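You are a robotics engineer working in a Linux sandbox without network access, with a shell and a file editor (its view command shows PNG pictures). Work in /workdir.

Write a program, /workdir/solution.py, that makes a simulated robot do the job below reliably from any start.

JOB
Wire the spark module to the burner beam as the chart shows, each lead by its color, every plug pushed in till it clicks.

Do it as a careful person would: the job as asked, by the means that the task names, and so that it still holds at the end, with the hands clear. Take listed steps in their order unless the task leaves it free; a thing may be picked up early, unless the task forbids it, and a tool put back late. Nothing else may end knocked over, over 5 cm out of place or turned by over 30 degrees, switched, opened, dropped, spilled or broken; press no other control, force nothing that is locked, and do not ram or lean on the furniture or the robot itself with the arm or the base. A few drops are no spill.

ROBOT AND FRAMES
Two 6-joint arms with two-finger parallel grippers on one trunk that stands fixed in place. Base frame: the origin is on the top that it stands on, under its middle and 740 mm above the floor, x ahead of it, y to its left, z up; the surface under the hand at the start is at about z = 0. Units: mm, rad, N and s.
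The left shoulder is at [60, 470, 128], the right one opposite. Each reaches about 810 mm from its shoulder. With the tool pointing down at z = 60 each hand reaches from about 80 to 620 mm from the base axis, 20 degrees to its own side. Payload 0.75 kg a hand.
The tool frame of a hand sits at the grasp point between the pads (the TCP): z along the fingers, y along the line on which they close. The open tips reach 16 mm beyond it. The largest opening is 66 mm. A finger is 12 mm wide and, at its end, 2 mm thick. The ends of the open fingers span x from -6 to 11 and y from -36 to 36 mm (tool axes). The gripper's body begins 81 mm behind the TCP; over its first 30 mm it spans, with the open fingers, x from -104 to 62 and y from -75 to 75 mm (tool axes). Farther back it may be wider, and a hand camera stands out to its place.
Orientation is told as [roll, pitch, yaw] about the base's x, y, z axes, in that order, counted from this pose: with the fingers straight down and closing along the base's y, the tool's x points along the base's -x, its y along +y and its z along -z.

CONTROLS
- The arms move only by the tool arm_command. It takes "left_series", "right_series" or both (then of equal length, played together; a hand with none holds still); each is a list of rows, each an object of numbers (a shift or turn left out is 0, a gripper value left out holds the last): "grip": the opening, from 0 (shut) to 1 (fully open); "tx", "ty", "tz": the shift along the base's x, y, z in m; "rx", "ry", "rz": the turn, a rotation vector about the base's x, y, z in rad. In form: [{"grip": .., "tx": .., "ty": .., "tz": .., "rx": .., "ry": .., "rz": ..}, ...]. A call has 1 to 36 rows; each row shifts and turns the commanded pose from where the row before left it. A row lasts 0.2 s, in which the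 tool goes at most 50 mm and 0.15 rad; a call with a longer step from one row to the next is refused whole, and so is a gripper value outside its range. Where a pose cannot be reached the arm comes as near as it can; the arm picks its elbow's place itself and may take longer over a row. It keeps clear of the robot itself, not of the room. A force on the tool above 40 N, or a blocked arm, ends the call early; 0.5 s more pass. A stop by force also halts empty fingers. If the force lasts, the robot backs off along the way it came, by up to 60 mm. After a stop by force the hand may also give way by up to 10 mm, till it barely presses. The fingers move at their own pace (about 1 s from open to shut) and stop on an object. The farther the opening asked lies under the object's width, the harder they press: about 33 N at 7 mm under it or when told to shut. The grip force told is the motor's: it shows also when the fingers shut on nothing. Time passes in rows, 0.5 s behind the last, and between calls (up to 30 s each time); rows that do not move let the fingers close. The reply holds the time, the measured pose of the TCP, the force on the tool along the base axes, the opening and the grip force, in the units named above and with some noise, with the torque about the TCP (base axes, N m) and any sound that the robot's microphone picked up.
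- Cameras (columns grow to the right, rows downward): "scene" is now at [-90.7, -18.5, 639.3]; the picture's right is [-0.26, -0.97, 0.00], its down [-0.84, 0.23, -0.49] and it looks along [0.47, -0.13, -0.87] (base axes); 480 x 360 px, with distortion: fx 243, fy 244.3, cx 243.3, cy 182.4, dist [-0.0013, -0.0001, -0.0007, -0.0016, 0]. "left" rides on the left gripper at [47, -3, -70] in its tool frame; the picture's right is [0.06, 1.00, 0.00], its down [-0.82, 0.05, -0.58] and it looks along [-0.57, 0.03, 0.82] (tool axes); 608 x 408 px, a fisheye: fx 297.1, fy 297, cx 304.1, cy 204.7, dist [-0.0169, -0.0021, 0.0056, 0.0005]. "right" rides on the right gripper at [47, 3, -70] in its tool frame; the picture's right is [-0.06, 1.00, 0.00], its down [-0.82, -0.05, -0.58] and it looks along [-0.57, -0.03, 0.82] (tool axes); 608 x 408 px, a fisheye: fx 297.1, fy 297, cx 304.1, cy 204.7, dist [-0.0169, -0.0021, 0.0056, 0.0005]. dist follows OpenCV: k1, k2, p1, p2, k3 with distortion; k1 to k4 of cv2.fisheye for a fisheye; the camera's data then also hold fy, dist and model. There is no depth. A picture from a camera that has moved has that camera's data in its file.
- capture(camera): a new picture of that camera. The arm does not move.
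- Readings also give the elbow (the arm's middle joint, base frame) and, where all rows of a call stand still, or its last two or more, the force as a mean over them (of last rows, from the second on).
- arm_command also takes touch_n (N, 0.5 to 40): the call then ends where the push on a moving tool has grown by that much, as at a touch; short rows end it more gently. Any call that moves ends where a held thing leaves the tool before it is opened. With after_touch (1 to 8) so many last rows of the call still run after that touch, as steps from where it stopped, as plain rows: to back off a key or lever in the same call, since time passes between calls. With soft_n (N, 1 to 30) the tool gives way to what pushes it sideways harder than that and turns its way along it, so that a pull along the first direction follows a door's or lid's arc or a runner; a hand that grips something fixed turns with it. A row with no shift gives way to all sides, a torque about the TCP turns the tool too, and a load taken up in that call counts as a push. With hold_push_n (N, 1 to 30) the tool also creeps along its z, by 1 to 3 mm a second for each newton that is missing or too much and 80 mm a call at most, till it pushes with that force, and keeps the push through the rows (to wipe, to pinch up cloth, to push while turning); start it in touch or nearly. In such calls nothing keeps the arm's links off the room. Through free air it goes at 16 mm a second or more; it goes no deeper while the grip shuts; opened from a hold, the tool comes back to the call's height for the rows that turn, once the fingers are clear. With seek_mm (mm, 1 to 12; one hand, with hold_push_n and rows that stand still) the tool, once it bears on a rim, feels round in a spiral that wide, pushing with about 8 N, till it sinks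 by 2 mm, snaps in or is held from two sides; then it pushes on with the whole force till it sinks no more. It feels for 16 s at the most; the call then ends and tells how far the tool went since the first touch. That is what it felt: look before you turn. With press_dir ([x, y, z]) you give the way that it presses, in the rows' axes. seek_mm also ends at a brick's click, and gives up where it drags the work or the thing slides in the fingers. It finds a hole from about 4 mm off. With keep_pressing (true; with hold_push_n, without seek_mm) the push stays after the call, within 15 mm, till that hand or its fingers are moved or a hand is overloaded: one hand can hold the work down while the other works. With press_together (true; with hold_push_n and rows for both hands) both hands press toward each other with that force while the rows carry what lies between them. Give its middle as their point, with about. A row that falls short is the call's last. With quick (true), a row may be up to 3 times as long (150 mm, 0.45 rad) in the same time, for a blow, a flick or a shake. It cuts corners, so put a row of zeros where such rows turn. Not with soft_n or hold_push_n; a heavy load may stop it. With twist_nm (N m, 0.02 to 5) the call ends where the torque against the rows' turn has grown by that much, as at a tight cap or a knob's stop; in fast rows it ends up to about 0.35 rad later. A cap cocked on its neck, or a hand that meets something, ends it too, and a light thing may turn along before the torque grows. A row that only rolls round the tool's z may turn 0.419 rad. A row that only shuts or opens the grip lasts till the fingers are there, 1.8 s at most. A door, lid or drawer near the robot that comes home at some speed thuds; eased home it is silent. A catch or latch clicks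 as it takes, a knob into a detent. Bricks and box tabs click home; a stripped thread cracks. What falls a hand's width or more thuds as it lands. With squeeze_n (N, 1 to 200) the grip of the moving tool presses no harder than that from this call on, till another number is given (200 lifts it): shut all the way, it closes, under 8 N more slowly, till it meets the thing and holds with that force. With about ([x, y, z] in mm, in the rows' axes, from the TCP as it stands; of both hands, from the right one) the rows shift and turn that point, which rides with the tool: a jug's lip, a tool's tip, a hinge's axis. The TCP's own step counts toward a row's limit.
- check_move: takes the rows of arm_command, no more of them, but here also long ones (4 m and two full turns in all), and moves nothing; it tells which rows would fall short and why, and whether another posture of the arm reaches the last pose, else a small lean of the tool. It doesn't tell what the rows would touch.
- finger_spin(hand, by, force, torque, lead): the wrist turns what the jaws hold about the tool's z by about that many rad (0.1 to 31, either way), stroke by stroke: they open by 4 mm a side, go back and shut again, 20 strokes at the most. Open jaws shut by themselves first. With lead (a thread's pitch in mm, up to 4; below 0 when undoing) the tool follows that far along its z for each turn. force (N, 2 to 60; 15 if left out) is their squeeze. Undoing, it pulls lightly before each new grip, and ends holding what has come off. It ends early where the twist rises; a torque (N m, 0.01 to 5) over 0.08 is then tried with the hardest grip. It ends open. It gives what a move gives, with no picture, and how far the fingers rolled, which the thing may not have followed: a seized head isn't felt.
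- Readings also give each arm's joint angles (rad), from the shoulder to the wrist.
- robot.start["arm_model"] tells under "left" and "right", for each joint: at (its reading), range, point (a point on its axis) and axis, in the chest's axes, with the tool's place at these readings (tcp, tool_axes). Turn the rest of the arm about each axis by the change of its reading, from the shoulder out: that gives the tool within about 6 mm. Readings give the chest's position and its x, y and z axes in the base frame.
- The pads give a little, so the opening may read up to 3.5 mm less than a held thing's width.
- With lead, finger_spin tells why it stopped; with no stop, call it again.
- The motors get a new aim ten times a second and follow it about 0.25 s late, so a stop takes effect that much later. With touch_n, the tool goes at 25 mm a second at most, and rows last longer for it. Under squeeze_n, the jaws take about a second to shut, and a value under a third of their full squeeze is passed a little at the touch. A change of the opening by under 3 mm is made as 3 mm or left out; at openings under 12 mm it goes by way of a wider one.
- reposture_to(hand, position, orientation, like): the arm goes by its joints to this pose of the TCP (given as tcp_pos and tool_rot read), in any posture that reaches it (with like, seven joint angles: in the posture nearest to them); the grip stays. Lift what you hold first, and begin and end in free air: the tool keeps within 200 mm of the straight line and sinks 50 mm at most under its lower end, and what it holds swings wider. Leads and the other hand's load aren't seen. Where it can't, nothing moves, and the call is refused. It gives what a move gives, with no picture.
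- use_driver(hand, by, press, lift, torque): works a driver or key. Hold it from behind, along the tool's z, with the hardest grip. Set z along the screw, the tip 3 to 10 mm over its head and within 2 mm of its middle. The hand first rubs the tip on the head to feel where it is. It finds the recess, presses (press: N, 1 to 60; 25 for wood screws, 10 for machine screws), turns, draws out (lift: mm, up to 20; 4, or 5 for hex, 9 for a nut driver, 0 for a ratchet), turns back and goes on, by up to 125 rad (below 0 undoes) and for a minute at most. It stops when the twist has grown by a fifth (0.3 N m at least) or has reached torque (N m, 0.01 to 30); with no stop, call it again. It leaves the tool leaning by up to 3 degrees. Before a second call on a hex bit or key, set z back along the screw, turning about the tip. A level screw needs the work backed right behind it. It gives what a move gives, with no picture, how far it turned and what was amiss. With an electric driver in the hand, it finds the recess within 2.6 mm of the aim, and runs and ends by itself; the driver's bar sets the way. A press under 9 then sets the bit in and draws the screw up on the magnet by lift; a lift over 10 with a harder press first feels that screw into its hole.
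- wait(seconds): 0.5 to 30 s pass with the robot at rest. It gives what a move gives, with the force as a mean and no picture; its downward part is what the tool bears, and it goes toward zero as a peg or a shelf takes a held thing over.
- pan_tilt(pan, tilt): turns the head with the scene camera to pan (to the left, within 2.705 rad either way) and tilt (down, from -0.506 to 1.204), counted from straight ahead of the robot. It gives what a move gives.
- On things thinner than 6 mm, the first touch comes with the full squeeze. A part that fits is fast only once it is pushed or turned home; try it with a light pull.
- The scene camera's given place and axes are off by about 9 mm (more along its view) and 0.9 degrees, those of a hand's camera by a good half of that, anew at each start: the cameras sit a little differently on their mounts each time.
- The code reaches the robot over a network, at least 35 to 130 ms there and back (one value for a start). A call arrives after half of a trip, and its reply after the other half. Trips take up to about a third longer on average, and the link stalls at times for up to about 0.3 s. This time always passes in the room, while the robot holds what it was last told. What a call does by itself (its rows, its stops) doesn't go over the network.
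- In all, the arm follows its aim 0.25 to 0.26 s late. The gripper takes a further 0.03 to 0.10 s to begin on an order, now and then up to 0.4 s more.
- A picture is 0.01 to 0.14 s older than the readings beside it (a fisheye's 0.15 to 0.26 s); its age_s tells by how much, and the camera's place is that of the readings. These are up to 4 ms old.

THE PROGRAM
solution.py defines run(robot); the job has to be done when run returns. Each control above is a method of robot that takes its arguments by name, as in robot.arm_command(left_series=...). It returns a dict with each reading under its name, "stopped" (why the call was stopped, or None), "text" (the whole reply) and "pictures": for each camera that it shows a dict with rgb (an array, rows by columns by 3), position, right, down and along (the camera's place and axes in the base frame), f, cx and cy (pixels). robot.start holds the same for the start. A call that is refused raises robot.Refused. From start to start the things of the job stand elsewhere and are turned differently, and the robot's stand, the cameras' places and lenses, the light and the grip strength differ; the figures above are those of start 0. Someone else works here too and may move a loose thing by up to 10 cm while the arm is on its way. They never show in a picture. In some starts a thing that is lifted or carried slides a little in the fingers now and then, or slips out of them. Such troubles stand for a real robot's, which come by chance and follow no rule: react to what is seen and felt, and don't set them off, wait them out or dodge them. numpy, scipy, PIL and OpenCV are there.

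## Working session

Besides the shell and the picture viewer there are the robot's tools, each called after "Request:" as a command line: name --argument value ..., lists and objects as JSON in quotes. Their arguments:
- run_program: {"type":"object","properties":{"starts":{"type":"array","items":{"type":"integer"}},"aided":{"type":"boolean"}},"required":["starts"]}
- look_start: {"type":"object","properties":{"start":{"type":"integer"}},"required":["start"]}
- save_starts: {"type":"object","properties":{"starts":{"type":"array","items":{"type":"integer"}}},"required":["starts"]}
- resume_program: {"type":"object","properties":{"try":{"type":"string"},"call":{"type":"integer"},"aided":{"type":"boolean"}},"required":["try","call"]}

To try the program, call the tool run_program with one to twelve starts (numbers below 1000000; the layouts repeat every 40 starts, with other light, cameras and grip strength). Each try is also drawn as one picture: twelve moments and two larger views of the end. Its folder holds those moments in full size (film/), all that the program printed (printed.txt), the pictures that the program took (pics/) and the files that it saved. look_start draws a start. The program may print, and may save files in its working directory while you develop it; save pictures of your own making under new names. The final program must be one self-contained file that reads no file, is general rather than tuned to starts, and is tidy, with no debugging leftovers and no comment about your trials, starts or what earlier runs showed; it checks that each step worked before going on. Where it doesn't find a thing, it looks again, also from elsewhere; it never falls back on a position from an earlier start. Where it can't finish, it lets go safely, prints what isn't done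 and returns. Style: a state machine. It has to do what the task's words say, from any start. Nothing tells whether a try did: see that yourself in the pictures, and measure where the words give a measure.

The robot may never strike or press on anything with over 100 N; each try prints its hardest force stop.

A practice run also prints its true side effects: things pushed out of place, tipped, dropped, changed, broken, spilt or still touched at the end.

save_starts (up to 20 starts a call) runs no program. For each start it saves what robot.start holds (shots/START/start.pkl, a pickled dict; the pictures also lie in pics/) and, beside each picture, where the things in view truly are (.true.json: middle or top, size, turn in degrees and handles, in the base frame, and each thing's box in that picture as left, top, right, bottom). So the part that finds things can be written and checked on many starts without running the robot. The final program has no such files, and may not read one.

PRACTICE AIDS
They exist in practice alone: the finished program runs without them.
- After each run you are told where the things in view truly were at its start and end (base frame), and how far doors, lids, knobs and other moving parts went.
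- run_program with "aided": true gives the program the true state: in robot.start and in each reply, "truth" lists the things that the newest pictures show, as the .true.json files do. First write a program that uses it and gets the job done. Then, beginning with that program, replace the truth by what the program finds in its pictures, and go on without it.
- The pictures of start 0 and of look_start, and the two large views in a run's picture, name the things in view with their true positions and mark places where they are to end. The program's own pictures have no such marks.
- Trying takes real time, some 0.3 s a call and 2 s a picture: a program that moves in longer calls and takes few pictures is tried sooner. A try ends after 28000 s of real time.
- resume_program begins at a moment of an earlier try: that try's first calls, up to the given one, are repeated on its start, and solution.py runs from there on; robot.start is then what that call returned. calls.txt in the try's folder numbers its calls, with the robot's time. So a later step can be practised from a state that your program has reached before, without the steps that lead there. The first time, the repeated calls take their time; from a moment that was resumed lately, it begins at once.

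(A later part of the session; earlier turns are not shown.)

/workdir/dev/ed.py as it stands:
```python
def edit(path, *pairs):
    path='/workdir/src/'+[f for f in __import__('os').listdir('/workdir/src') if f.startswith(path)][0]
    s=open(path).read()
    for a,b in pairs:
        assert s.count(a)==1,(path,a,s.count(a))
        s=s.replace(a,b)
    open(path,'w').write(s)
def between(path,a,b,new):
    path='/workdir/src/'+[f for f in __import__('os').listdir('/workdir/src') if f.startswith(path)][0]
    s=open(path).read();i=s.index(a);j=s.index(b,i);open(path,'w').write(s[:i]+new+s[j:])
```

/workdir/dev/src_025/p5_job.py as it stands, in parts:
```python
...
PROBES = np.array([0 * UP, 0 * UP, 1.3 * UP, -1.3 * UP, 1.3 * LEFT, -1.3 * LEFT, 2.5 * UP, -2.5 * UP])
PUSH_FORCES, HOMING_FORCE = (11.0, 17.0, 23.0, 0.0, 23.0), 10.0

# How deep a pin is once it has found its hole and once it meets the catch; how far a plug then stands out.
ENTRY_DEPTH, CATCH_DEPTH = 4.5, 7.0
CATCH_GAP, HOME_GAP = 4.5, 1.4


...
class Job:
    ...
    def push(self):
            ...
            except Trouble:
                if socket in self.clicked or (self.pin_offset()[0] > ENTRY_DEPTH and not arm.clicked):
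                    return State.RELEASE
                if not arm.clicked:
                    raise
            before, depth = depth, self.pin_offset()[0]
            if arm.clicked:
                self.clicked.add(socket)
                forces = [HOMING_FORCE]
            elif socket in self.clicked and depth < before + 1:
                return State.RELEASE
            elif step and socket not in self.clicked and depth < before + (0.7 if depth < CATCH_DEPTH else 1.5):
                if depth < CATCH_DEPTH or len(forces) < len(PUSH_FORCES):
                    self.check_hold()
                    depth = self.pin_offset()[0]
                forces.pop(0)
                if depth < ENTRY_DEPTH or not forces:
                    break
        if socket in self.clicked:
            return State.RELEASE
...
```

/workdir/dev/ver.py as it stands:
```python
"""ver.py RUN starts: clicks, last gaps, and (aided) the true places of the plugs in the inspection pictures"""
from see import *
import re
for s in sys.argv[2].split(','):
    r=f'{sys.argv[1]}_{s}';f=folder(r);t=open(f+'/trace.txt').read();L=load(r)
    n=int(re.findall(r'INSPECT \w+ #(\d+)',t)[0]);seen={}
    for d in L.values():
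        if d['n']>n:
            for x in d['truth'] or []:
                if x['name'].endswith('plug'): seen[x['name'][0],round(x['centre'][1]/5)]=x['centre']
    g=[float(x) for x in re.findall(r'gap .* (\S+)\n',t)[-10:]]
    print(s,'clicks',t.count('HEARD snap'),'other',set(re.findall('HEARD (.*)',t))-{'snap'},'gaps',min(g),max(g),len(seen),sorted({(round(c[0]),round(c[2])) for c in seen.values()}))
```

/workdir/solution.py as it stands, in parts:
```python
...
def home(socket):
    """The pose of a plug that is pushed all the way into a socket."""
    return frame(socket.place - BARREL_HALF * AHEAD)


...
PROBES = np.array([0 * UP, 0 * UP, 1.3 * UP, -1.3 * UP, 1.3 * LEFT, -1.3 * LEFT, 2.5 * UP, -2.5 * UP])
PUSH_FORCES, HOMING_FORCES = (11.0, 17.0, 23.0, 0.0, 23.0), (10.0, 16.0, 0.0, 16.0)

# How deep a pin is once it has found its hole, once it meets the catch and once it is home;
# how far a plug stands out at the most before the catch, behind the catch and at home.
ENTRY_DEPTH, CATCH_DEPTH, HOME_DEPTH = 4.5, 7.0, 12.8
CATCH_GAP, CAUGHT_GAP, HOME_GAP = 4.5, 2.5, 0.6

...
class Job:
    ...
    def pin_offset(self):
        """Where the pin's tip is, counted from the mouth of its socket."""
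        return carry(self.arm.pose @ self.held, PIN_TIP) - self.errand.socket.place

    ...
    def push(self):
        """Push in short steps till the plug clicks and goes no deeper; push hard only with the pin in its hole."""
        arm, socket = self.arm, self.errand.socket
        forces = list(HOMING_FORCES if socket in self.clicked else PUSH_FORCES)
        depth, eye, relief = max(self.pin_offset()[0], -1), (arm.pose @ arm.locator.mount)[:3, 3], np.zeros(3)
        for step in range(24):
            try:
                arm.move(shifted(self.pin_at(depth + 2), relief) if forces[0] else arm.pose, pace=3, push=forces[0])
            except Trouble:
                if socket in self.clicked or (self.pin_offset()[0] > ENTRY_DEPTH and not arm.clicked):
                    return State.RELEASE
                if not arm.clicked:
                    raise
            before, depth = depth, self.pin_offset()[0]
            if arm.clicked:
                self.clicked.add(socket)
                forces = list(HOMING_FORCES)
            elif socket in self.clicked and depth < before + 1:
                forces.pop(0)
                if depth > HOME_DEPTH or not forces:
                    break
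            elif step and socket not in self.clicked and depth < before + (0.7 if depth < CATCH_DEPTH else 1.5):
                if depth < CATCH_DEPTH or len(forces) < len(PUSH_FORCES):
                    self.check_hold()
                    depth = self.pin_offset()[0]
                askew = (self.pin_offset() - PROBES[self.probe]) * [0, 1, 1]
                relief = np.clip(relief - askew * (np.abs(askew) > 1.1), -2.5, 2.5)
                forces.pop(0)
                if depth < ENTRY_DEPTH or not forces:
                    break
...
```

Request:
run_program --starts '[887,845,761,1013,1137,1222,1244,1266,1288,1301]' --aided true

```text
start 887: the program ran to its end; ended at 766 s after 418 calls; force stops 0; side effects: none; picture: runs/026_start887/film.png
truly, at the start (base frame, mm): red lead middle [274.0, -87.0, 3.0]; red plug middle [385.0, -33.0, 7.0], turned -83.0 degrees; red plug middle [395.0, -113.0, 7.0], turned -83.0 degrees; yellow lead middle [272.0, -361.0, 3.0]; yellow plug middle [388.0, -320.0, 7.0], turned -89.0 degrees; yellow plug middle [389.0, -400.0, 7.0], turned -89.0 degrees; blue lead middle [174.0, -39.0, 4.0]; blue plug middle [260.0, 48.0, 7.0], turned -62.0 degrees; blue plug middle [297.0, -21.0, 7.0], turned -66.0 degrees; white lead middle [184.0, -103.0, 6.0]; white plug middle [309.0, -111.0, 7.0], turned -110.0 degrees; white plug middle [275.0, -186.0, 6.0], turned -116.0 degrees; green lead middle [206.0, 119.0, 3.0]; green plug middle [297.0, 203.0, 7.0], turned -66.0 degrees; green plug middle [329.0, 129.0, 7.0], turned -66.0 degrees
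truly, at the end (base frame, mm): red lead middle [338.0, 48.0, 15.0]; red plug middle [459.0, 145.0, 32.0], turned -90.0 degrees; red plug middle [427.0, -66.0, 32.0], turned -90.0 degrees; yellow lead middle [329.0, 27.0, 16.0]; yellow plug middle [459.0, 65.0, 32.0], turned -90.0 degrees; yellow plug middle [427.0, -32.0, 32.0], turned -90.0 degrees; blue lead middle [332.0, -218.0, 15.0]; blue plug middle [427.0, -134.0, 32.0], turned -90.0 degrees; blue plug middle [459.0, -285.0, 32.0], turned -90.0 degrees; white lead middle [346.0, -233.0, 16.0]; white plug middle [427.0, -100.0, 32.0], turned -90.0 degrees; white plug middle [459.0, -355.0, 32.0], turned -91.0 degrees; green lead middle [330.0, -210.0, 17.0]; green plug middle [427.0, -168.0, 32.0], turned -90.0 degrees; green plug middle [459.0, -220.0, 32.0], turned -90.0 degrees
All leads are plugged in as the chart shows.
calls 418 pics 136 sim 766.4 real 1241 white:2 PUSH:10 red:3 SHIFT:2 blue:2 yellow:3 UNCOVER:1 green:4 LAY_DOWN:1

start 845: the program ran to its end; ended at 758 s after 420 calls; force stops 0; side effects: none; picture: runs/026_start845/film.png
truly, at the start (base frame, mm): red lead middle [261.0, 4.0, 3.0]; red plug middle [370.0, 61.0, 7.0], turned -81.0 degrees; red plug middle [383.0, -18.0, 7.0], turned -81.0 degrees; yellow lead middle [223.0, -244.0, 3.0]; yellow plug middle [345.0, -227.0, 7.0], turned -101.0 degrees; yellow plug middle [330.0, -306.0, 7.0], turned -101.0 degrees; blue lead middle [205.0, 54.0, 4.0]; blue plug middle [322.0, 95.0, 7.0], turned -92.0 degrees; blue plug middle [322.0, 13.0, 6.0], turned -88.0 degrees; white lead middle [297.0, -136.0, 3.0]; white plug middle [418.0, -110.0, 7.0], turned -97.0 degrees; white plug middle [408.0, -190.0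, 7.0], turned -97.0 degrees; green lead middle [244.0, 319.0, 3.0]; green plug middle [366.0, 335.0, 7.0], turned -101.0 degrees; green plug middle [350.0, 256.0, 7.0], turned -101.0 degrees
truly, at the end (base frame, mm): red lead middle [388.0, 147.0, 15.0]; red plug middle [509.0, 245.0, 32.0], turned -90.0 degrees; red plug middle [477.0, 34.0, 32.0], turned -90.0 degrees; yellow lead middle [380.0, 132.0, 16.0]; yellow plug middle [509.0, 165.0, 32.0], turned -90.0 degrees; yellow plug middle [477.0, 68.0, 32.0], turned -90.0 degrees; blue lead middle [382.0, -122.0, 16.0]; blue plug middle [477.0, -34.0, 32.0], turned -90.0 degrees; blue plug middle [509.0, -185.0, 32.0], turned -90.0 degrees; white lead middle [396.0, -131.0, 17.0]; white plug middle [477.0, 0.0, 32.0], turned -90.0 degrees; white plug middle [509.0, -255.0, 32.0], turned -90.0 degrees; green lead middle [382.0, -118.0, 18.0]; green plug middle [477.0, -68.0, 32.0], turned -90.0 degrees; green plug middle [509.0, -120.0, 32.0], turned -90.0 degrees
All leads are plugged in as the chart shows.
calls 420 pics 138 sim 757.7 real 1223 red:3 white:2 PUSH:10 blue:2 yellow:4 SHIFT:2 LAY_DOWN:2 green:4

start 761: the program ran to its end; ended at 950 s after 519 calls; force stops 0; side effects: none; picture: runs/026_start761/film.png
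truly, at the start (base frame, mm): red lead middle [211.0, -62.0, 3.0]; red plug middle [333.0, -47.0, 7.0], turned -102.0 degrees; red plug middle [317.0, -125.0, 7.0], turned -102.0 degrees; yellow lead middle [261.0, -300.0, 4.0]; yellow plug middle [373.0, -247.0, 6.0], turned -84.0 degrees; yellow plug middle [382.0, -327.0, 6.0], turned -84.0 degrees; blue lead middle [227.0, 54.0, 4.0]; blue plug middle [343.0, 73.0, 6.0], turned -98.0 degrees; blue plug middle [343.0, 26.0, 7.0], turned -87.0 degrees; white lead middle [247.0, -253.0, 3.0]; white plug middle [359.0, -201.0, 7.0], turned -84.0 degrees; white plug middle [368.0, -281.0, 7.0], turned -84.0 degrees; green lead middle [297.0, 70.0, 3.0]; green plug middle [405.0, 127.0, 7.0], turned -84.0 degrees; green plug middle [421.0, 48.0, 7.0], turned -81.0 degrees
truly, at the end (base frame, mm): red lead middle [338.0, 46.0, 15.0]; red plug middle [459.0, 145.0, 32.0], turned -90.0 degrees; red plug middle [427.0, -66.0, 32.0], turned -90.0 degrees; yellow lead middle [330.0, 23.0, 16.0]; yellow plug middle [459.0, 65.0, 32.0], turned -90.0 degrees; yellow plug middle [427.0, -32.0, 32.0], turned -89.0 degrees; blue lead middle [331.0, -219.0, 16.0]; blue plug middle [427.0, -134.0, 32.0], turned -90.0 degrees; blue plug middle [459.0, -285.0, 32.0], turned -90.0 degrees; white lead middle [345.0, -233.0, 21.0]; white plug middle [427.0, -100.0, 32.0], turned -90.0 degrees; white plug middle [459.0, -355.0, 32.0], turned -90.0 degrees; green lead middle [338.0, -213.0, 17.0]; green plug middle [459.0, -220.0, 32.0], turned -90.0 degrees; green plug middle [427.0, -168.0, 32.0], turned -90.0 degrees
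UNCOVER: the fingers have not closed on the blue cable alone
All leads are plugged in as the chart shows.
calls 519 pics 165 sim 949.6 real 1578 white:4 red:2 PUSH:12 blue:4 SHIFT:4 UNCOVER:2 RECOVER:1 3:1 RESEAT:1 green:4 yellow:4 LAY_DOWN:1

start 1013: the program ran to its end; ended at 851 s after 443 calls; force stops 1, the hardest at 40 N; side effects: none; picture: runs/026_start1013/film.png
truly, at the start (base frame, mm): red lead middle [311.0, 64.0, 3.0]; red plug middle [439.0, 90.0, 7.0], turned -112.0 degrees; red plug middle [408.0, 16.0, 7.0], turned -112.0 degrees; yellow lead middle [185.0, -192.0, 3.0]; yellow plug middle [304.0, -161.0, 7.0], turned -94.0 degrees; yellow plug middle [298.0, -241.0, 7.0], turned -95.0 degrees; blue lead middle [212.0, 141.0, 4.0]; blue plug middle [318.0, 204.0, 7.0], turned -79.0 degrees; blue plug middle [335.0, 124.0, 7.0], turned -79.0 degrees; white lead middle [315.0, -131.0, 3.0]; white plug middle [432.0, -91.0, 7.0], turned -90.0 degrees; white plug middle [432.0, -171.0, 7.0], turned -90.0 degrees; green lead middle [295.0, 161.0, 3.0]; green plug middle [365.0, 262.0, 7.0], turned -52.0 degrees; green plug middle [413.0, 198.0, 7.0], turned -52.0 degrees
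truly, at the end (base frame, mm): red lead middle [390.0, 183.0, 15.0]; red plug middle [509.0, 295.0, 32.0], turned -90.0 degrees; red plug middle [477.0, 84.0, 32.0], turned -90.0 degrees; yellow lead middle [380.0, 182.0, 16.0]; yellow plug middle [509.0, 215.0, 32.0], turned -90.0 degrees; yellow plug middle [477.0, 118.0, 32.0], turned -90.0 degrees; blue lead middle [381.0, -68.0, 15.0]; blue plug middle [477.0, 16.0, 32.0], turned -90.0 degrees; blue plug middle [509.0, -135.0, 32.0], turned -90.0 degrees; white lead middle [395.0, -83.0, 23.0]; white plug middle [509.0, -205.0, 32.0], turned 90.0 degrees; white plug middle [477.0, 50.0, 32.0], turned 90.0 degrees; green lead middle [378.0, -52.0, 17.0]; green plug middle [477.0, -18.0, 32.0], turned -90.0 degrees; green plug middle [509.0, -70.0, 32.0], turned -90.0 degrees
All leads are plugged in as the chart shows.
calls 443 pics 142 sim 850.8 real 1449 red:2 PUSH:10 white:4 blue:3 SHIFT:4 green:3 yellow:4 LAY_DOWN:1

start 1137: the program ran to its end; ended at 887 s after 455 calls; force stops 0; side effects: none; picture: runs/026_start1137/film.png
truly, at the start (base frame, mm): red lead middle [255.0, -87.0, 4.0]; red plug middle [377.0, -82.0, 6.0], turned -106.0 degrees; red plug middle [355.0, -159.0, 7.0], turned -106.0 degrees; yellow lead middle [167.0, -291.0, 4.0]; yellow plug middle [286.0, -317.0, 7.0], turned -123.0 degrees; yellow plug middle [246.0, -387.0, 7.0], turned -122.0 degrees; blue lead middle [169.0, -29.0, 3.0]; blue plug middle [292.0, -15.0, 7.0], turned -102.0 degrees; blue plug middle [275.0, -93.0, 7.0], turned -102.0 degrees; white lead middle [254.0, -252.0, 3.0]; white plug middle [365.0, -198.0, 7.0], turned -83.0 degrees; white plug middle [375.0, -278.0,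 7.0], turned -83.0 degrees; green lead middle [260.0, 237.0, 3.0]; green plug middle [382.0, 260.0, 7.0], turned -98.0 degrees; green plug middle [370.0, 181.0, 7.0], turned -98.0 degrees
truly, at the end (base frame, mm): red lead middle [338.0, 46.0, 16.0]; red plug middle [459.0, 145.0, 32.0], turned -90.0 degrees; red plug middle [427.0, -66.0, 32.0], turned -90.0 degrees; yellow lead middle [330.0, 32.0, 16.0]; yellow plug middle [459.0, 65.0, 32.0], turned -90.0 degrees; yellow plug middle [427.0, -32.0, 32.0], turned -90.0 degrees; blue lead middle [344.0, -221.0, 20.0]; blue plug middle [427.0, -134.0, 32.0], turned 90.0 degrees; blue plug middle [459.0, -285.0, 32.0], turned 90.0 degrees; white lead middle [345.0, -233.0, 21.0]; white plug middle [427.0, -100.0, 32.0], turned -90.0 degrees; white plug middle [459.0, -355.0, 32.0], turned -90.0 degrees; green lead middle [330.0, -214.0, 22.0]; green plug middle [427.0, -168.0, 32.0], turned -90.0 degrees; green plug middle [459.0, -220.0, 32.0], turned -90.0 degrees
All leads are plugged in as the chart shows.
calls 455 pics 146 sim 887.3 real 1524 red:2 PUSH:10 white:4 blue:3 SHIFT:4 yellow:4 LAY_DOWN:2 green:4

start 1222: the program ran to its end; ended at 895 s after 493 calls; force stops 0; side effects: none; picture: runs/026_start1222/film.png
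truly, at the start (base frame, mm): red lead middle [276.0, -103.0, 4.0]; red plug middle [370.0, -24.0, 7.0], turned -69.0 degrees; red plug middle [400.0, -98.0, 7.0], turned -70.0 degrees; yellow lead middle [257.0, -321.0, 3.0]; yellow plug middle [378.0, -297.0, 7.0], turned -98.0 degrees; yellow plug middle [367.0, -376.0, 7.0], turned -98.0 degrees; blue lead middle [296.0, 52.0, 3.0]; blue plug middle [399.0, 119.0, 7.0], turned -76.0 degrees; blue plug middle [418.0, 41.0, 7.0], turned -76.0 degrees; white lead middle [280.0, -147.0, 4.0]; white plug middle [405.0, -151.0, 7.0], turned -110.0 degrees; white plug middle [375.0, -225.0, 7.0], turned -109.0 degrees; green lead middle [323.0, 212.0, 3.0]; green plug middle [424.0, 284.0, 7.0], turned -74.0 degrees; green plug middle [447.0, 207.0, 7.0], turned -74.0 degrees
truly, at the end (base frame, mm): red lead middle [388.0, 95.0, 15.0]; red plug middle [509.0, 195.0, 32.0], turned -90.0 degrees; red plug middle [477.0, -16.0, 32.0], turned -90.0 degrees; yellow lead middle [380.0, 81.0, 16.0]; yellow plug middle [509.0, 115.0, 32.0], turned -90.0 degrees; yellow plug middle [477.0, 18.0, 32.0], turned -90.0 degrees; blue lead middle [382.0, -170.0, 16.0]; blue plug middle [477.0, -84.0, 32.0], turned -90.0 degrees; blue plug middle [509.0, -235.0, 32.0], turned -90.0 degrees; white lead middle [396.0, -179.0, 16.0]; white plug middle [477.0, -50.0, 32.0], turned -90.0 degrees; white plug middle [509.0, -305.0, 32.0], turned -90.0 degrees; green lead middle [381.0, -165.0, 17.0]; green plug middle [477.0, -118.0, 32.0], turned -90.0 degrees; green plug middle [509.0, -170.0, 32.0], turned -90.0 degrees
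All leads are plugged in as the chart shows.
calls 493 pics 158 sim 894.7 real 1526 red:4 white:5 SHIFT:5 UNCOVER:2 PUSH:11 blue:3 yellow:3 green:3

start 1244: the program ran to its end; ended at 838 s after 446 calls; force stops 1, the hardest at 40 N; side effects: none; picture: runs/026_start1244/film.png
truly, at the start (base frame, mm): red lead middle [286.0, -51.0, 3.0]; red plug middle [396.0, 8.0, 7.0], turned -81.0 degrees; red plug middle [407.0, -71.0, 7.0], turned -82.0 degrees; yellow lead middle [235.0, -261.0, 4.0]; yellow plug middle [358.0, -273.0, 7.0], turned -115.0 degrees; yellow plug middle [325.0, -347.0, 6.0], turned -115.0 degrees; blue lead middle [201.0, 0.0, 4.0]; blue plug middle [328.0, 32.0, 7.0], turned -94.0 degrees; blue plug middle [305.0, -58.0, 7.0], turned -94.0 degrees; white lead middle [251.0, -241.0, 4.0]; white plug middle [326.0, -142.0, 7.0], turned -55.0 degrees; white plug middle [368.0, -208.0, 6.0], turned -55.0 degrees; green lead middle [253.0, 160.0, 3.0]; green plug middle [325.0, 261.0, 7.0], turned -54.0 degrees; green plug middle [372.0, 195.0, 7.0], turned -54.0 degrees
truly, at the end (base frame, mm): red lead middle [388.0, 97.0, 15.0]; red plug middle [509.0, 195.0, 32.0], turned -90.0 degrees; red plug middle [477.0, -16.0, 32.0], turned -90.0 degrees; yellow lead middle [379.0, 80.0, 16.0]; yellow plug middle [509.0, 115.0, 32.0], turned -90.0 degrees; yellow plug middle [477.0, 18.0, 32.0], turned -90.0 degrees; blue lead middle [383.0, -173.0, 13.0]; blue plug middle [477.0, -84.0, 32.0], turned -90.0 degrees; blue plug middle [509.0, -235.0, 32.0], turned -90.0 degrees; white lead middle [396.0, -182.0, 18.0]; white plug middle [477.0, -50.0, 32.0], turned -90.0 degrees; white plug middle [509.0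, -305.0, 32.0], turned -90.0 degrees; green lead middle [381.0, -165.0, 17.0]; green plug middle [477.0, -118.0, 32.0], turned -90.0 degrees
All leads are plugged in as the chart shows.
calls 446 pics 146 sim 838.2 real 1449 red:4 white:4 blue:2 PUSH:11 SHIFT:4 yellow:3 green:3

start 1266: the program ran to its end; ended at 852 s after 468 calls; force stops 0; side effects: none; picture: runs/026_start1266/film.png
truly, at the start (base frame, mm): red lead middle [313.0, -66.0, 5.0]; red plug middle [437.0, -69.0, 7.0], turned -115.0 degrees; red plug middle [403.0, -141.0, 7.0], turned -115.0 degrees; yellow lead middle [291.0, -309.0, 3.0]; yellow plug middle [397.0, -246.0, 7.0], turned -78.0 degrees; yellow plug middle [413.0, -324.0, 7.0], turned -78.0 degrees; blue lead middle [291.0, 74.0, 3.0]; blue plug middle [415.0, 71.0, 7.0], turned -110.0 degrees; blue plug middle [387.0, -4.0, 7.0], turned -110.0 degrees; white lead middle [219.0, -165.0, 3.0]; white plug middle [330.0, -112.0, 7.0], turned -84.0 degrees; white plug middle [339.0, -192.0, 7.0], turned -84.0 degrees; green lead middle [349.0, 237.0, 3.0]; green plug middle [473.0, 231.0, 7.0], turned -111.0 degrees; green plug middle [444.0, 157.0, 7.0], turned -111.0 degrees
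truly, at the end (base frame, mm): red lead middle [389.0, 40.0, 16.0]; red plug middle [509.0, 145.0, 32.0], turned -90.0 degrees; red plug middle [477.0, -66.0, 32.0], turned -90.0 degrees; yellow lead middle [380.0, 33.0, 16.0]; yellow plug middle [509.0, 65.0, 32.0], turned -90.0 degrees; yellow plug middle [477.0, -32.0, 32.0], turned -90.0 degrees; blue lead middle [382.0, -219.0, 16.0]; blue plug middle [477.0, -134.0, 32.0], turned -90.0 degrees; blue plug middle [509.0, -285.0, 32.0], turned -90.0 degrees; white lead middle [396.0, -233.0, 16.0]; white plug middle [477.0, -100.0, 32.0], turned -90.0 degrees; white plug middle [509.0, -355.0, 32.0], turned -90.0 degrees; green lead middle [380.0, -213.0, 17.0]; green plug middle [477.0, -168.0, 32.0], turned -90.0 degrees; green plug middle [509.0, -220.0, 32.0], turned -90.0 degrees
All leads are plugged in as the chart shows.
calls 468 pics 147 sim 851.8 real 1404 red:2 PUSH:10 white:2 blue:3 SHIFT:3 yellow:5 UNCOVER:3 green:4

start 1288: the program ran to its end; ended at 787 s after 405 calls; force stops 0; side effects: none; picture: runs/026_start1288/film.png
truly, at the start (base frame, mm): red lead middle [264.0, 58.0, 4.0]; red plug middle [380.0, 101.0, 6.0], turned -85.0 degrees; red plug middle [382.0, 21.0, 6.0], turned -90.0 degrees; yellow lead middle [220.0, -210.0, 3.0]; yellow plug middle [339.0, -176.0, 7.0], turned -93.0 degrees; yellow plug middle [335.0, -256.0, 7.0], turned -93.0 degrees; blue lead middle [294.0, 102.0, 4.0]; blue plug middle [410.0, 143.0, 7.0], turned -90.0 degrees; blue plug middle [411.0, 62.0, 7.0], turned -88.0 degrees; white lead middle [311.0, -81.0, 3.0]; white plug middle [428.0, -43.0, 7.0], turned -91.0 degrees; white plug middle [427.0, -123.0, 7.0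], turned -91.0 degrees; green lead middle [360.0, 183.0, 3.0]; green plug middle [441.0, 280.0, 7.0], turned -59.0 degrees; green plug middle [479.0, 208.0, 7.0], turned -58.0 degrees
truly, at the end (base frame, mm): red lead middle [388.0, 195.0, 15.0]; red plug middle [509.0, 295.0, 32.0], turned -90.0 degrees; red plug middle [477.0, 84.0, 32.0], turned -90.0 degrees; yellow lead middle [379.0, 179.0, 16.0]; yellow plug middle [509.0, 215.0, 32.0], turned -90.0 degrees; yellow plug middle [477.0, 118.0, 32.0], turned -90.0 degrees; blue lead middle [382.0, -68.0, 15.0]; blue plug middle [477.0, 16.0, 32.0], turned -90.0 degrees; blue plug middle [509.0, -135.0, 32.0], turned -90.0 degrees; white lead middle [396.0, -83.0, 15.0]; white plug middle [477.0, 50.0, 32.0], turned -90.0 degrees; white plug middle [509.0, -205.0, 32.0], turned -90.0 degrees; green lead middle [380.0, -62.0, 17.0]; green plug middle [477.0, -18.0, 32.0], turned -90.0 degrees; green plug middle [509.0, -70.0, 32.0], turned -90.0 degrees
All leads are plugged in as the chart shows.
calls 405 pics 131 sim 786.5 real 1333 white:2 PUSH:10 blue:4 red:2 SHIFT:3 green:3 yellow:3

start 1301: the program ran to its end; ended at 872 s after 454 calls; force stops 0; side effects: none; picture: runs/026_start1301/film.png
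truly, at the start (base frame, mm): red lead middle [311.0, -163.0, 3.0]; red plug middle [420.0, -112.0, 7.0], turned -86.0 degrees; red plug middle [435.0, -191.0, 7.0], turned -86.0 degrees; yellow lead middle [279.0, -273.0, 4.0]; yellow plug middle [402.0, -281.0, 7.0], turned -110.0 degrees; yellow plug middle [371.0, -353.0, 7.0], turned -115.0 degrees; blue lead middle [220.0, 97.0, 3.0]; blue plug middle [344.0, 101.0, 7.0], turned -107.0 degrees; blue plug middle [320.0, 24.0, 7.0], turned -107.0 degrees; white lead middle [258.0, -199.0, 5.0]; white plug middle [379.0, -156.0, 6.0], turned -83.0 degrees; white plug middle [370.0, -225.0, 7.0], turned -81.0 degrees; green lead middle [367.0, 293.0, 3.0]; green plug middle [488.0, 316.0, 7.0], turned -98.0 degrees; green plug middle [477.0, 236.0, 7.0], turned -98.0 degrees
truly, at the end (base frame, mm): red lead middle [388.0, 96.0, 18.0]; red plug middle [509.0, 195.0, 32.0], turned -90.0 degrees; red plug middle [477.0, -16.0, 32.0], turned -90.0 degrees; yellow lead middle [380.0, 80.0, 15.0]; yellow plug middle [509.0, 115.0, 32.0], turned -90.0 degrees; yellow plug middle [477.0, 18.0, 32.0], turned -90.0 degrees; blue lead middle [382.0, -170.0, 13.0]; blue plug middle [476.0, -84.0, 32.0], turned -90.0 degrees; blue plug middle [509.0, -235.0, 32.0], turned -90.0 degrees; white lead middle [396.0, -182.0, 18.0]; white plug middle [477.0, -50.0, 32.0], turned -90.0 degrees; white plug middle [509.0, -305.0, 32.0], turned -90.0 degrees; green lead middle [380.0, -164.0, 17.0]; green plug middle [477.0, -118.0, 32.0], turned -90.0 degrees; green plug middle [509.0, -170.0, 32.0], turned -90.0 degrees
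All leads are plugged in as the chart shows.
calls 454 pics 148 sim 872.4 real 1434 white:4 red:4 blue:2 PUSH:10 yellow:3 SHIFT:4 green:4 UNCOVER:1
```

```bash
cd /workdir/dev; python ver.py 26 887,845,761,1013,1137,1222,1244,1266,1288,1301; for s in 1013 1244; do echo == $s; grep -n "STOPPED" -B12 -A7 ../runs/026_start$s/trace.txt | cut -c1-170; done; echo == 761;  grep -n "^RESEAT" -B22 -A22 ../runs/026_start761/trace.txt | cut -c1-170
```

```text
887 clicks 10 other set() gaps -0.8 -0.3 10 [(427, 32), (459, 32)]
845 clicks 10 other set() gaps -0.6 -0.2 10 [(477, 32), (509, 32)]
761 clicks 10 other set() gaps -0.9 -0.1 10 [(427, 32), (459, 32)]
1013 clicks 10 other set() gaps -0.8 0.0 10 [(477, 32), (509, 32)]
1137 clicks 10 other set() gaps -0.8 -0.2 10 [(427, 32), (459, 32)]
1222 clicks 10 other set() gaps -1.0 -0.2 10 [(477, 32), (509, 32)]
1244 clicks 10 other set() gaps -0.8 0.4 10 [(477, 32), (509, 32)]
1266 clicks 10 other set() gaps -0.9 -0.1 10 [(477, 32), (509, 32)]
1288 clicks 10 other set() gaps -0.9 0.1 10 [(477, 32), (509, 32)]
1301 clicks 10 other set() gaps -0.7 0.3 10 [(476, 32), (477, 32), (509, 32)]
== 1013
700-     pin [-13.8   1.    0.3] held [ 3.9 -0.3 11.8] vs first [-0.1 -0.3 -0.4] [-0.3 -0.9 -0.6]
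701-   #404 r mv [-32.1  -2.7  43.9] err [-0.   0.7  0.7] rot [ 0.3  0.3 -0. ] F [-11.  -17.   -0.4] w 11.5  st 0.23
702-   #405 pic130 r marks 4 jump [0.2 0.  0. ] cpu 0.9
703-     pin [-3.9  0.7  0.6] held [ 3.9 -0.3 11.6] vs first [-0.1 -0.3 -0.5] [-0.3 -0.7 -0.5]
704-PUSH white #405 sim 781 real 1369
705-   #406 r mv [-27.   -2.7  43.8] err [ 3.1 -0.4 -0. ] rot [-0.2  0.  -0.2] F [-19.  -15.5  -2.8] w 11.5 11.0 st 0.30
706-   #407 r mv [-21.9  -2.7  43.8] err [ 2.  -0.4  0. ] rot [-0.1  0.2 -0.2] F [-21.8 -18.3  -2.4] w 11.5 11.0 st 0.34
707-   #408 r mv [-17.9  -2.7  43.8] err [-1.  -0.4  0.2] rot [-0.3  0.4 -0.3] F [-20.5 -14.9   1.1] w 11.5 11.0 st 0.36
708-   #409 r mv [-17.   -2.7  43.8] err [-1.1 -0.7 -0.1] rot [-0.3  0.7 -0.3] F [-23.6 -14.9  -1.6] w 11.5 17.0 st 0.38
709-   #410 pic131 r marks 3 jump [-0.5  0.4  0.6] cpu 0.7
710-     pin [ 9.2 -0.3  0.3] held [ 4.  -0.3 11.5] vs first [-0.  -0.3 -0.7] [-0.3 -0.6 -0.6]
711-     HEARD snap
712:     STOPPED stopped in row 4 (right hand): the force on the tool passed its limit at 40 N (the readings are from after the stop); the commanded pose is now the measu
713-   #412 r mv [-13.   -2.7  43.7] err [-2.   0.1  0.8] rot [-0.   0.2 -0. ] F [-21.  -12.6   3.7] w 11.5 10.0 st 0.39
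714-RELEASE white #412 sim 792 real 1389
715-   #413 r mv [-14.9  -2.6  44.5] err [-0.1  0.3  0.1] rot [-0. -0. -0.] F [-6.1 -7.1  3.6] w 11.5  st 0.40
716-   #414 grip 23.0 -> 22.6
717-   #415 r mv [-29.5  -2.6  89.4] err [ 0.6 -1.9 -7.8] rot [-0.7  0.3 -0. ] F [14.2 21.1 -1.1] w 22.6  st 0.40
718-CHECK white #415 sim 797 real 1392
719-   #416 r mv [-171.7 -439.8  230.2] err [-1.2 -1.1  2.7] rot [-0.  -0.3 -0.3] F [ 1.5  1.2 -6.5] w 22.6  st 0.00
== 1244
240-   #140 pic52 l marks 4 jump [ 0.7 -0.   0.1] cpu 0.9
241-     pin [-14.    1.7  -0.1] held [ 5.8  0.1 10.7] vs first [0.3 0.1 0.2] [ 0.1 -0.4  0.1]
242-   #141 l mv [  2.1 244.9  44.2] err [ 0.9 -0.4 -0.4] rot [ 0.1 -0.1 -0.1] F [-10.1   8.2   0.8] w 11.5  st 0.00
243-   #142 pic53 l marks 3 jump [-0.3  0.2  0. ] cpu 0.9
244-     pin [-3.5 -0.4 -0.5] held [ 5.9  0.1 10.6] vs first [0.4 0.1 0.1] [0.1 0.1 0.2]
245-PUSH red #142 sim 280 real 587
246-   #143 l mv [  7.1 244.9  44.1] err [0.9 1.3 0.3] rot [ 0.3  0.1 -0.3] F [-16.9   6.1  -2.8] w 11.5 11.0 st 0.00
247-   #144 l mv [ 10.  244.9  44.1] err [1.9 1.  0.6] rot [ 0.   0.1 -0.1] F [-13.2   3.7  -2.7] w 11.5 11.0 st 0.00
248-   #145 l mv [ 13.9 244.9  44.1] err [0.3 0.6 0.4] rot [0.  0.3 0.2] F [-22.5   8.9  -0.5] w 11.5 11.0 st 0.00
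249-     HEARD snap
250-   #146 l mv [ 16.1 244.9  44.1] err [1.9 0.7 0.4] rot [-0.2  0.1  0.4] F [-18.7   8.6   1.9] w 11.5 11.0 st 0.00
251-   #147 l mv [ 19.9 244.9  44.1] err [-0.9  0.7  0.7] rot [0.2 0.6 0.3] F [-24.5  11.3   1. ] w 11.5 10.0 st 0.00
252:     STOPPED stopped in row 4 (left hand): the force on the tool passed its limit at 40 N (the readings are from after the stop); the commanded pose is now the measur
253-RELEASE red #148 sim 290 real 596
254-   #149 l mv [ 19.  245.6  44.8] err [-0.   0.1 -0. ] rot [0. 0. 0.] F [-2.8  2.2 -0.5] w 11.5  st 0.00
255-   #150 grip 23.0 -> 22.6
256-   #151 l mv [  4.1 245.6  89.9] err [-0.7 -0.6 -4.6] rot [0.2 0.1 0. ] F [11.1 -8.5 -2.1] w 22.6  st 0.00
257-CHECK red #151 sim 294 real 598
258-   #152 l mv [ -3.4 245.   94.1] err [0.4 0.1 3.8] rot [-0.2 -0.  -0.1] F [-11.4   8.3  -2.3] w 66.0  st 0.00
259-   #153 pic54 l marks 4 jump [-0.7  0.   0.9] cpu 0.7
== 761
262-   #154 pic53 r marks 2 jump [-0.1  0.1 -0. ] cpu 0.8
263-     pin [-4.1  0.  -0.5] held [ 3.1 -0.2 10.1] vs first [-1.2 -0.2 -1.5] [-0.  -3.8 -0.1]
264-PUSH blue #154 sim 286 real 581
265-   #155 r mv [   7.5 -184.8   42.6] err [2.6 0.1 0.6] rot [ 0.4 -0.4  0.3] F [-10.4  -0.1  -0.2] w 11.8 11.0 st 0.00
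266-   #156 r mv [  12.3 -184.8   42.6] err [ 1.  -0.   0.6] rot [ 0.2 -0.2  0.4] F [-10.5  -0.8  -2.8] w 11.8 11.0 st 0.00
267-   #157 r mv [  15.3 -184.8   42.6] err [-0.3  0.   0.8] rot [0.2 0.1 0.2] F [-16.1  -2.9  -1.1] w 11.8 11.0 st 0.00
268-   #158 r mv [  17.  -184.8   42.6] err [-1.  -0.2  0.7] rot [0.1 0.1 0.2] F [-21.7  -4.7   0.6] w 11.8 11.0 st 0.00
269-     HEARD snap
270-   #159 r mv [  18.  -184.8   42.6] err [1.1 0.1 0.4] rot [ 0.4 -0.3  0.1] F [-21.   -1.    0.5] w 11.8 17.0 st 0.00
271-   #160 r mv [  21.2 -184.8   42.6] err [-2.2  0.2  0.5] rot [ 0.1  0.2 -0.2] F [-27.   -6.9   2.2] w 11.8 10.0 st 0.00
272-   #161 r mv [  21.  -184.8   42.6] err [-2.   0.2  0.5] rot [ 0.1  0.4 -0.3] F [-31.7  -7.2   5.8] w 11.8 16.0 st 0.00
273-   #162 r mv [  19.  -184.6   43.1] err [-0.1 -0.   0.1] rot [-0.   0.1  0.1] F [-9.9 -3.8 -1.9] w 11.8  st 0.00
274-   #163 r mv [  20.8 -184.8   42.6] err [-1.9  0.3  0.5] rot [-0.   0.4 -0.2] F [-31.5  -7.1   6.6] w 11.8 16.0 st 0.00
275-RELEASE blue #163 sim 300 real 594
276-   #164 r mv [  18.9 -184.5   43.1] err [-0. -0. -0.] rot [ 0.  0. -0.] F [-11.1  -4.4   3. ] w 11.8  st 0.00
277-   #165 grip 23.0 -> 22.4
278-   #166 r mv [   4.  -184.4   88.1] err [-0.5  1.8  0.2] rot [ 0.1 -0.3 -0.2] F [ 9.2  3.7 -3.2] w 22.7  st 0.00
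279-CHECK blue #166 sim 304 real 597
280-   #167 r mv [  -3.4 -185.    94.1] err [-0.2 -3.  -0.2] rot [0.1 0.2 0.3] F [-8.2 -3.   0.2] w 66.1  st 0.00
281-   #168 pic54 r marks 7 jump [-0.1  0.5  0. ] cpu 1.1
282-     refit blue [  18.3 -184.9   32.1] y0.1 r-1.7 d [-1.   0.1  0.1] T[336.0, -164.0, 7.0] y4 r-1 T[457.0, -285.0, 32.0] y0 r-1
283-     gap blue ('beam', '3') 1.0
284:RESEAT blue #168 sim 306 real 601
285-   #169 r mv [  18.2 -185.    89.1] err [ 0.8 -0.7 -0.4] rot [ 0.1  0.1 -0. ] F [-8.  -3.1 -0.8] w 23.2  st 0.00
286-   #170 r mv [  18.2 -185.    61.1] err [-0.5  0.6  0.9] rot [-0.1  0.  -0.2] F [1.6 0.6 3.7] w 23.2  st 0.13
287-   #171 pic55 r marks 5 jump [ 0.4 -0.3  0. ] cpu 1.0
288-     refit blue [  18.2 -184.8   32.3] y0.0 r-1.8 d [-0.   0.2  0.3] T[336.0, -164.0, 7.0] y4 r-1 T[457.0, -285.0, 32.0] y0 r-1
289-   #172 r mv [  18.5 -184.8   44.4] err [0.1 0.3 0.5] rot [-0.1 -0.3  0. ] F [-7.4 -2.8  2. ] w 23.2  st 0.19
290-   #173 pic56 r marks 5 jump [-0.  -0.   0.3] cpu 1.0
291-     refit blue [  17.8 -184.8   32.6] y-0.1 r-2.7 d [-0.4 -0.   0.2] T[336.0, -164.0, 7.0] y4 r-1 T[457.0, -285.0, 32.0] y0 r-1
292-GRASP blue #173 sim 313 real 612
293-   #174 grip 0 -> 11.8
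294-PUSH blue #174 sim 316 real 613
295-   #175 r mv [  20.2 -185.    44.6] err [-0.6  0.7 -1. ] rot [ 0.2  0.2 -0.2] F [-9.   1.1 11.8] w 11.8 10.0 st 0.31
296-   #176 r mv [  21.5 -185.    44.6] err [-1.8  0.6 -0.6] rot [ 0.   0.8 -0. ] F [-22.6  -5.3   0.2] w 11.8 10.0 st 0.27
297-RELEASE blue #176 sim 319 real 615
298-   #177 r mv [  19.7 -184.4   43.9] err [ 0.1  0.  -0. ] rot [ 0.   0.3 -0. ] F [-12.2  -5.9   2.3] w 11.8  st 0.26
299-   #178 grip 23.0 -> 22.7
300-   #179 r mv [   5.7 -184.9   88.7] err [-1.1  0.2 -1.6] rot [0.1 0.  0.2] F [ 8.1  3.7 -3.8] w 22.7  st 0.00
301-CHECK blue #179 sim 323 real 618
302-   #180 r mv [  -3.4 -185.    94.1] err [-0.1 -0.1 -0.2] rot [-0.2 -0.1 -0.4] F [-8.1 -4.9 -1.3] w 66.1  st 0.00
303-   #181 pic57 r marks 7 jump [-0.2  0.2  0.2] cpu 1.3
304-     refit blue [  19.  -184.8   32. ] y-0.2 r-0.5 d [-0.2  0.2  0. ] T[336.0, -164.0, 7.0] y4 r-1 T[459.0, -285.0, 32.0] y0 r1
305-     gap blue ('beam', '3') 0.2
306-CHOOSE blue #181 sim 325 real 623
```

```bash
cd /workdir/dev; grep -h " 16.0 st" -B1 ../runs/026_start*/trace.txt | cut -c1-150; grep -n "gap red" ../runs/026_start1244/trace.txt;  grep -n "gap blue" ../runs/026_start1301/trace.txt; for s in 1222 1244; do grep -c "^ALIGN" ../runs/026_start$s/trace.txt; done
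```

```text
   #160 r mv [  21.2 -184.8   42.6] err [-2.2  0.2  0.5] rot [ 0.1  0.2 -0.2] F [-27.   -6.9   2.2] w 11.8 10.0 st 0.00
   #161 r mv [  21.  -184.8   42.6] err [-2.   0.2  0.5] rot [ 0.1  0.4 -0.3] F [-31.7  -7.2   5.8] w 11.8 16.0 st 0.00
   #162 r mv [  19.  -184.6   43.1] err [-0.1 -0.   0.1] rot [-0.   0.1  0.1] F [-9.9 -3.8 -1.9] w 11.8  st 0.00
   #163 r mv [  20.8 -184.8   42.6] err [-1.9  0.3  0.5] rot [-0.   0.4 -0.2] F [-31.5  -7.1   6.6] w 11.8 16.0 st 0.00
261:     gap red ('beam', '1') -0.2
308:     gap red ('module', 'B') 0.4
771:     gap red ('module', 'B') 0.4
790:     gap red ('beam', '1') -0.1
125:     gap blue ('beam', '3') -0.5
181:     gap blue ('module', 'D') 0.1
752:     gap blue ('beam', '3') -0.5
770:     gap blue ('module', 'D') 0.3
11
11
```

```bash
cd /workdir/dev; cat > x3.py <<'E'
from ed import *
edit('p5',("PUSH_FORCES, HOMING_FORCES = (11.0, 17.0, 23.0, 0.0, 23.0), (10.0, 16.0, 0.0, 16.0)","PUSH_FORCES, HOMING_FORCE = (11.0, 17.0, 23.0, 0.0, 23.0), 10.0"),
("""# How deep a pin is once it has found its hole, once it meets the catch and once it is home;
# how far a plug stands out at the most before the catch, behind the catch and at home.
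ENTRY_DEPTH, CATCH_DEPTH, HOME_DEPTH = 4.5, 7.0, 12.8
""","""# How deep a pin is once it has found its hole and once it meets the catch;
# how far a plug may stand out before the catch, behind the catch and at home.
ENTRY_DEPTH, CATCH_DEPTH = 4.5, 7.0
"""),
("""        forces = list(HOMING_FORCES if socket in self.clicked else PUSH_FORCES)
        depth, eye, relief = max(self.pin_offset()[0], -1), (arm.pose @ arm.locator.mount)[:3, 3], np.zeros(3)
        for step in range(24):
""","""        forces, relief = list(PUSH_FORCES), np.zeros(3)
        depth, eye = max(self.pin_offset()[0], -1), (arm.pose @ arm.locator.mount)[:3, 3]
        for step in range(20):
"""),
("""                forces = list(HOMING_FORCES)
            elif socket in self.clicked and depth < before + 1:
                forces.pop(0)
                if depth > HOME_DEPTH or not forces:
                    break
""","""                forces = [HOMING_FORCE]
            elif socket in self.clicked and depth < before + 1:
                break
"""))
E
python x3.py; ./build.sh final; cd ..; diff <(cat dev/src_025/p?_*.py) solution.py; cat src/p2_marks.py | sed -n 1,140p
```

```text
1040c1040
<             twist = wrap(np.arctan2(-in_base[0, 1], in_base[1, 1]) - swing)
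---
>             twist = np.arctan2(-in_base[0, 1], in_base[1, 1]) - swing
1048,1059c1048,1057
<     def route(self, goals, pace):
<         """Joint angles along straight lines through the goals, with a rest at each."""
<         path, angles, pose = [], self.angles, self.pose
<         for goal in goals:
<             shift, rotation = difference(pose, goal)
<             count = int(max(np.linalg.norm(shift) / pace, np.linalg.norm(rotation) / 0.12)) + 1
<             for share in np.arange(1, count + 1) / count:
<                 between = frame(pose[:3, 3] + share * shift, turn(share * rotation) @ pose[:3, :3])
<                 angles, miss = self.locator.solve(between, angles)
<                 if miss > 3:
<                     raise Trouble(f'the {self.side} arm cannot reach there')
<                 path.append(angles)
---
>     def line(self, angles, goal, pace, spin):
>         """Joint angles from these along a straight line to the goal, with a further spin about the vertical."""
>         pose, path = self.locator.tool(angles), []
>         shift, rotation = difference(pose, goal)
>         count = int(max(np.linalg.norm(shift) / pace, np.linalg.norm(rotation + spin * UP) / 0.12)) + 1
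>         for share in np.arange(1, count + 1) / count:
>             axes = turn(share * spin * UP) @ turn(share * rotation) @ pose[:3, :3]
>             angles, miss = self.locator.solve(frame(pose[:3, 3] + share * shift, axes), angles)
>             if miss > 3:
>                 return None
1061d1058
<             pose = goal
1063a1061,1071
>     def route(self, goals, pace):
>         """Joint angles through the goals, with a rest at each; in free air the wrist may go the long way round."""
>         path = [self.angles]
>         for start, goal in zip((self.pose, *goals), goals):
>             spins = (0, 2 * np.pi, -2 * np.pi) if min(start[2, 3], goal[2, 3]) > 60 else (0,)
>             line = next(filter(None, (self.line(path[-1], goal, pace, spin) for spin in spins)), None)
>             if line is None:
>                 raise Trouble(f'the {self.side} arm cannot reach there')
>             path += line + line[-1:]
>         return path[1:]
> 
1175c1183,1184
< # How deep a pin is once it has found its hole and once it meets the catch; how far a plug then stands out.
---
> # How deep a pin is once it has found its hole and once it meets the catch;
> # how far a plug may stand out before the catch, behind the catch and at home.
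1177c1186
< CATCH_GAP, HOME_GAP = 4.5, 1.4
---
> CATCH_GAP, CAUGHT_GAP, HOME_GAP = 4.5, 2.5, 0.6
1418c1427
<         shifts_allowed = 5 if over else 0 if all(map(self.direct, self.ends())) else 1
---
>         shifts_allowed = 5 if over else self.tries // 8 + (not all(map(self.direct, self.ends())))
1446c1455
<         if not taking:
---
>         if not taking or self.tries % 7 == 0:
1755c1764,1765
<         forces, depth, eye = list(PUSH_FORCES), max(self.pin_offset()[0], -1), (arm.pose @ arm.locator.mount)[:3, 3]
---
>         forces, relief = list(PUSH_FORCES), np.zeros(3)
>         depth, eye = max(self.pin_offset()[0], -1), (arm.pose @ arm.locator.mount)[:3, 3]
1758c1768
<                 arm.move(self.pin_at(depth + 2) if forces[0] else arm.pose, pace=3, push=forces[0])
---
>                 arm.move(shifted(self.pin_at(depth + 2), relief) if forces[0] else arm.pose, pace=3, push=forces[0])
1769c1779
<                 return State.RELEASE
---
>                 break
1773a1784,1785
>                 askew = (self.pin_offset() - PROBES[self.probe]) * [0, 1, 1]
>                 relief = np.clip(relief - askew * (np.abs(askew) > 1.1), -2.5, 2.5)
1812c1824
<         if gap < HOME_GAP * (0.3 if socket not in self.clicked else 1 if self.attempts[socket] < 2 else 2):
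---
>         if gap < (CAUGHT_GAP if socket in self.clicked and self.attempts[socket] > 1 else HOME_GAP):
1814c1826
<         if gap > 2 * HOME_GAP:
---
>         if gap > CAUGHT_GAP:


# ---------------------------------------------------------------- sockets and their labels

Socket = namedtuple('Socket', 'part label place')
Mark = namedtuple('Mark', 'socket place drawing size sign')
Drawing = namedtuple('Drawing', 'text outer inner', defaults=('', 0.0, 0.0))


@lru_cache(None)
def lettering(text):
    """The text as a picture, ink 1 on 0, 100 pixels high."""
    parts = []
    for character in text:
        width, strokes = GLYPHS[character]
        canvas = np.zeros((100, width + 1), np.uint8)
        lines = [np.array([point.split(',') for point in stroke.split()], np.int32)
                 for stroke in strokes.split('|')]
        cv2.polylines(canvas, lines, False, 1, 18)
        parts += [canvas, np.zeros((100, 13), np.uint8)]
    return np.hstack(parts[:-1]).astype(np.float32)


def render(drawing, half_size, step, blur):
    """A text of height outer, or a ring from radius inner to outer, as a camera would show it."""
    across, down = (np.arange(-3 * round(half / step), 3 * round(half / step) + 1) * step / 3
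                    for half in half_size)
    grid = np.stack(np.meshgrid(across, down), -1)
    if drawing.text:
        ink = np.pad(lettering(drawing.text), 1)
        image = sample(ink, grid * 100 / drawing.outer + (np.array(ink.shape[::-1]) - 1) / 2)
    else:
        radius = np.linalg.norm(grid, axis=-1)
        image = ((radius >= drawing.inner) & (radius <= drawing.outer)).astype(np.float32)
    return ndimage.gaussian_filter(image, 3 * np.asarray(blur)[::-1] / step)[::3, ::3]


def correlate(image, known, template):
    """Normalised correlation over the known pixels; nil where too little of the template is known."""
    def slide(big, small):
        return cv2.matchTemplate(big.astype(np.float32), small.astype(np.float32), cv2.TM_CCORR)

    image, ones = (image - image.mean()) * known, np.ones_like(template)
    count = np.maximum(slide(known, ones), 1)
    image_sum, template_sum = slide(image, ones), slide(known, template)
    image_power = slide(image ** 2, ones) - image_sum ** 2 / count
    template_power = slide(known, template ** 2) - template_sum ** 2 / count
    score = slide(image, template) - image_sum * template_sum / count
    score /= np.sqrt(np.maximum(image_power, 9 * count) * np.maximum(template_power, 1e-3))
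    return score * (template_power > 0.5 * template.var() * template.size)


def match(view, mark, reach):
    """The score and the pixel place of a mark, looked for within reach mm of where it should be."""
    grain = view.grain(mark.place)
    slant = np.abs(unit(mark.place - view.eye))
    if slant[0] < 0.4 or not view.sees(view.project(mark.place + reach * STAR)).any():
        return 0.0, None
    step = 0.7 * grain
    blur = 0.8 * grain / np.sqrt(1 - slant[1:] ** 2)
    template = render(mark.drawing, mark.size, step, blur)
    margin = int(reach / step) + 2
    pixels = view.upright(mark.place, *((np.array(template.shape[::-1]) // 2 + margin) * step), step)
    scores = correlate(mark.sign * sample(view.grey, pixels), view.sees(pixels), template)
    row, column = np.unravel_index(scores.argmax(), scores.shape)
    if not (0 < row < 2 * margin and 0 < column < 2 * margin):
        return 0.0, None
    around = scores[row - 1:row + 2, column - 1:column + 2]
    if around.min() <= 0:
        return 0.0, None
    shift = (column - margin + peak_offset(*around[1])) * LEFT + (row - margin + peak_offset(*around[:, 1])) * UP
    return around[1, 1], view.project(mark.place - step * shift)


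def socket_marks(socket):
    """What the cameras know a socket by: its label, on the beam also its ring, and last its hole."""
    place = np.array(socket.place)
    on_module = socket.part == 'module'
    height = (15.7 if on_module else 22.4) * (0.555 if len(socket.label) > 1 else 1)
    width = lettering(socket.label).shape[1] * height / 100
    text = Drawing(socket.label, height), (width / 2 + 2.5, height / 2 + 2.5)
    hole = Drawing(outer=HOLE_RADIUS), (4.5, 4.5), -1
    if on_module:
        return [Mark(socket, place + [0, 0.15, 21.0], *text, -1), Mark(socket, place, *hole)]
    return [Mark(socket, place + [0, 0.3, 27.5 if len(socket.label) > 1 else 28.2], *text, 1),
            Mark(socket, place + [0, 0, 0.5], Drawing(outer=RING_RADIUS, inner=HOLE_RADIUS), (14.5, 14.5), 1),
            Mark(socket, place + [0, 0, 0.5], *hole)]


STAR = np.array([0 * UP, LEFT, -LEFT, UP, -UP])
SOCKETS = ([Socket('module', label, (0.0, y, SOCKET_HEIGHT)) for label, y in MODULE_SOCKETS.items()]
           + [Socket('beam', label, (MODULE_DEPTH, y, SOCKET_HEIGHT)) for label, y in BEAM_SOCKETS.items()])
MARKS = [mark for socket in SOCKETS for mark in socket_marks(socket)]
HOLES = {socket: socket_marks(socket)[-1] for socket in SOCKETS}


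def find_button(view):
    """Where the scene camera sees the module's orange button, or None."""
    red, green, blue = np.moveaxis(view.rgb, 2, 0)
    orange = (red > 1.55 * green) & (red < 3.2 * green) & (green > 1.5 * blue) & (red > 110)
    stats, middles = cv2.connectedComponentsWithStats(orange.astype(np.uint8))[2:]
    best = (0.0, None)
    for area, middle in zip(stats[1:, cv2.CC_STAT_AREA], middles[1:]):
        place = view.on_level(middle, BUTTON[2])
        area = area * view.grain(place) ** 2
        if 120 < area < 900 and area > best[0] and 250 < place[0] < 750 and abs(place[1]) < 350:
            best = (area, place)
    return best[1]


# ---------------------------------------------------------------- where hand and camera truly are

def finger_edges(width):
    """Points on the fingers' outline and the outline's direction there, in the tool frame."""
    corners = np.array([[14.5, 12.2, -15], [7.3, 1.6, 16.3], [7.3, 0, 16.3], [-2.7, 0, 16.4], [-10.6, 0, -30]])
    shares = np.linspace(0.1, 0.93, 10), [0.5], np.linspace(0.15, 0.85, 8), np.linspace(0.05, 0.8, 10)
    points, directions = [], []
    for sign in (-1, 1):
        own = (corners + LEFT * width / 2) * [1, sign, 1]
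        for start, end, parts in zip(own, own[1:], shares):
            points += [start + part * (end - start) for part in parts]
            directions += [-sign * unit(end - start)] * len(parts)
    return np.array(points), np.array(directions)


def outward(view, points, directions, pose=None):
    """Pixel places of outline points, and the normals to the left of the outline's direction."""
    pixels = view.project(points, pose)
    along = unit(view.project(points + 0.1 * directions, pose) - pixels)
    return pixels, along[:, ::-1] * [1, -1]


def fit_mount(side, views, widths):
    """The camera's pose on the hand, from the fingers' edges, and the share of edges that fit."""
    sign = SIDES[side]
    axes = np.array([[0.06 * sign, -0.8167, -0.574], [0.9982, 0.049 * sign, 0.0343 * sign], [0, -0.575, 0.818]])
    nominal = frame([47, -3 * sign, -70], Rotation.from_matrix(axes).as_matrix())

    def mount(state):
        return frame(nominal[:3, 3] + state[:3], turn(state[3:]) @ nominal[:3, :3])
```

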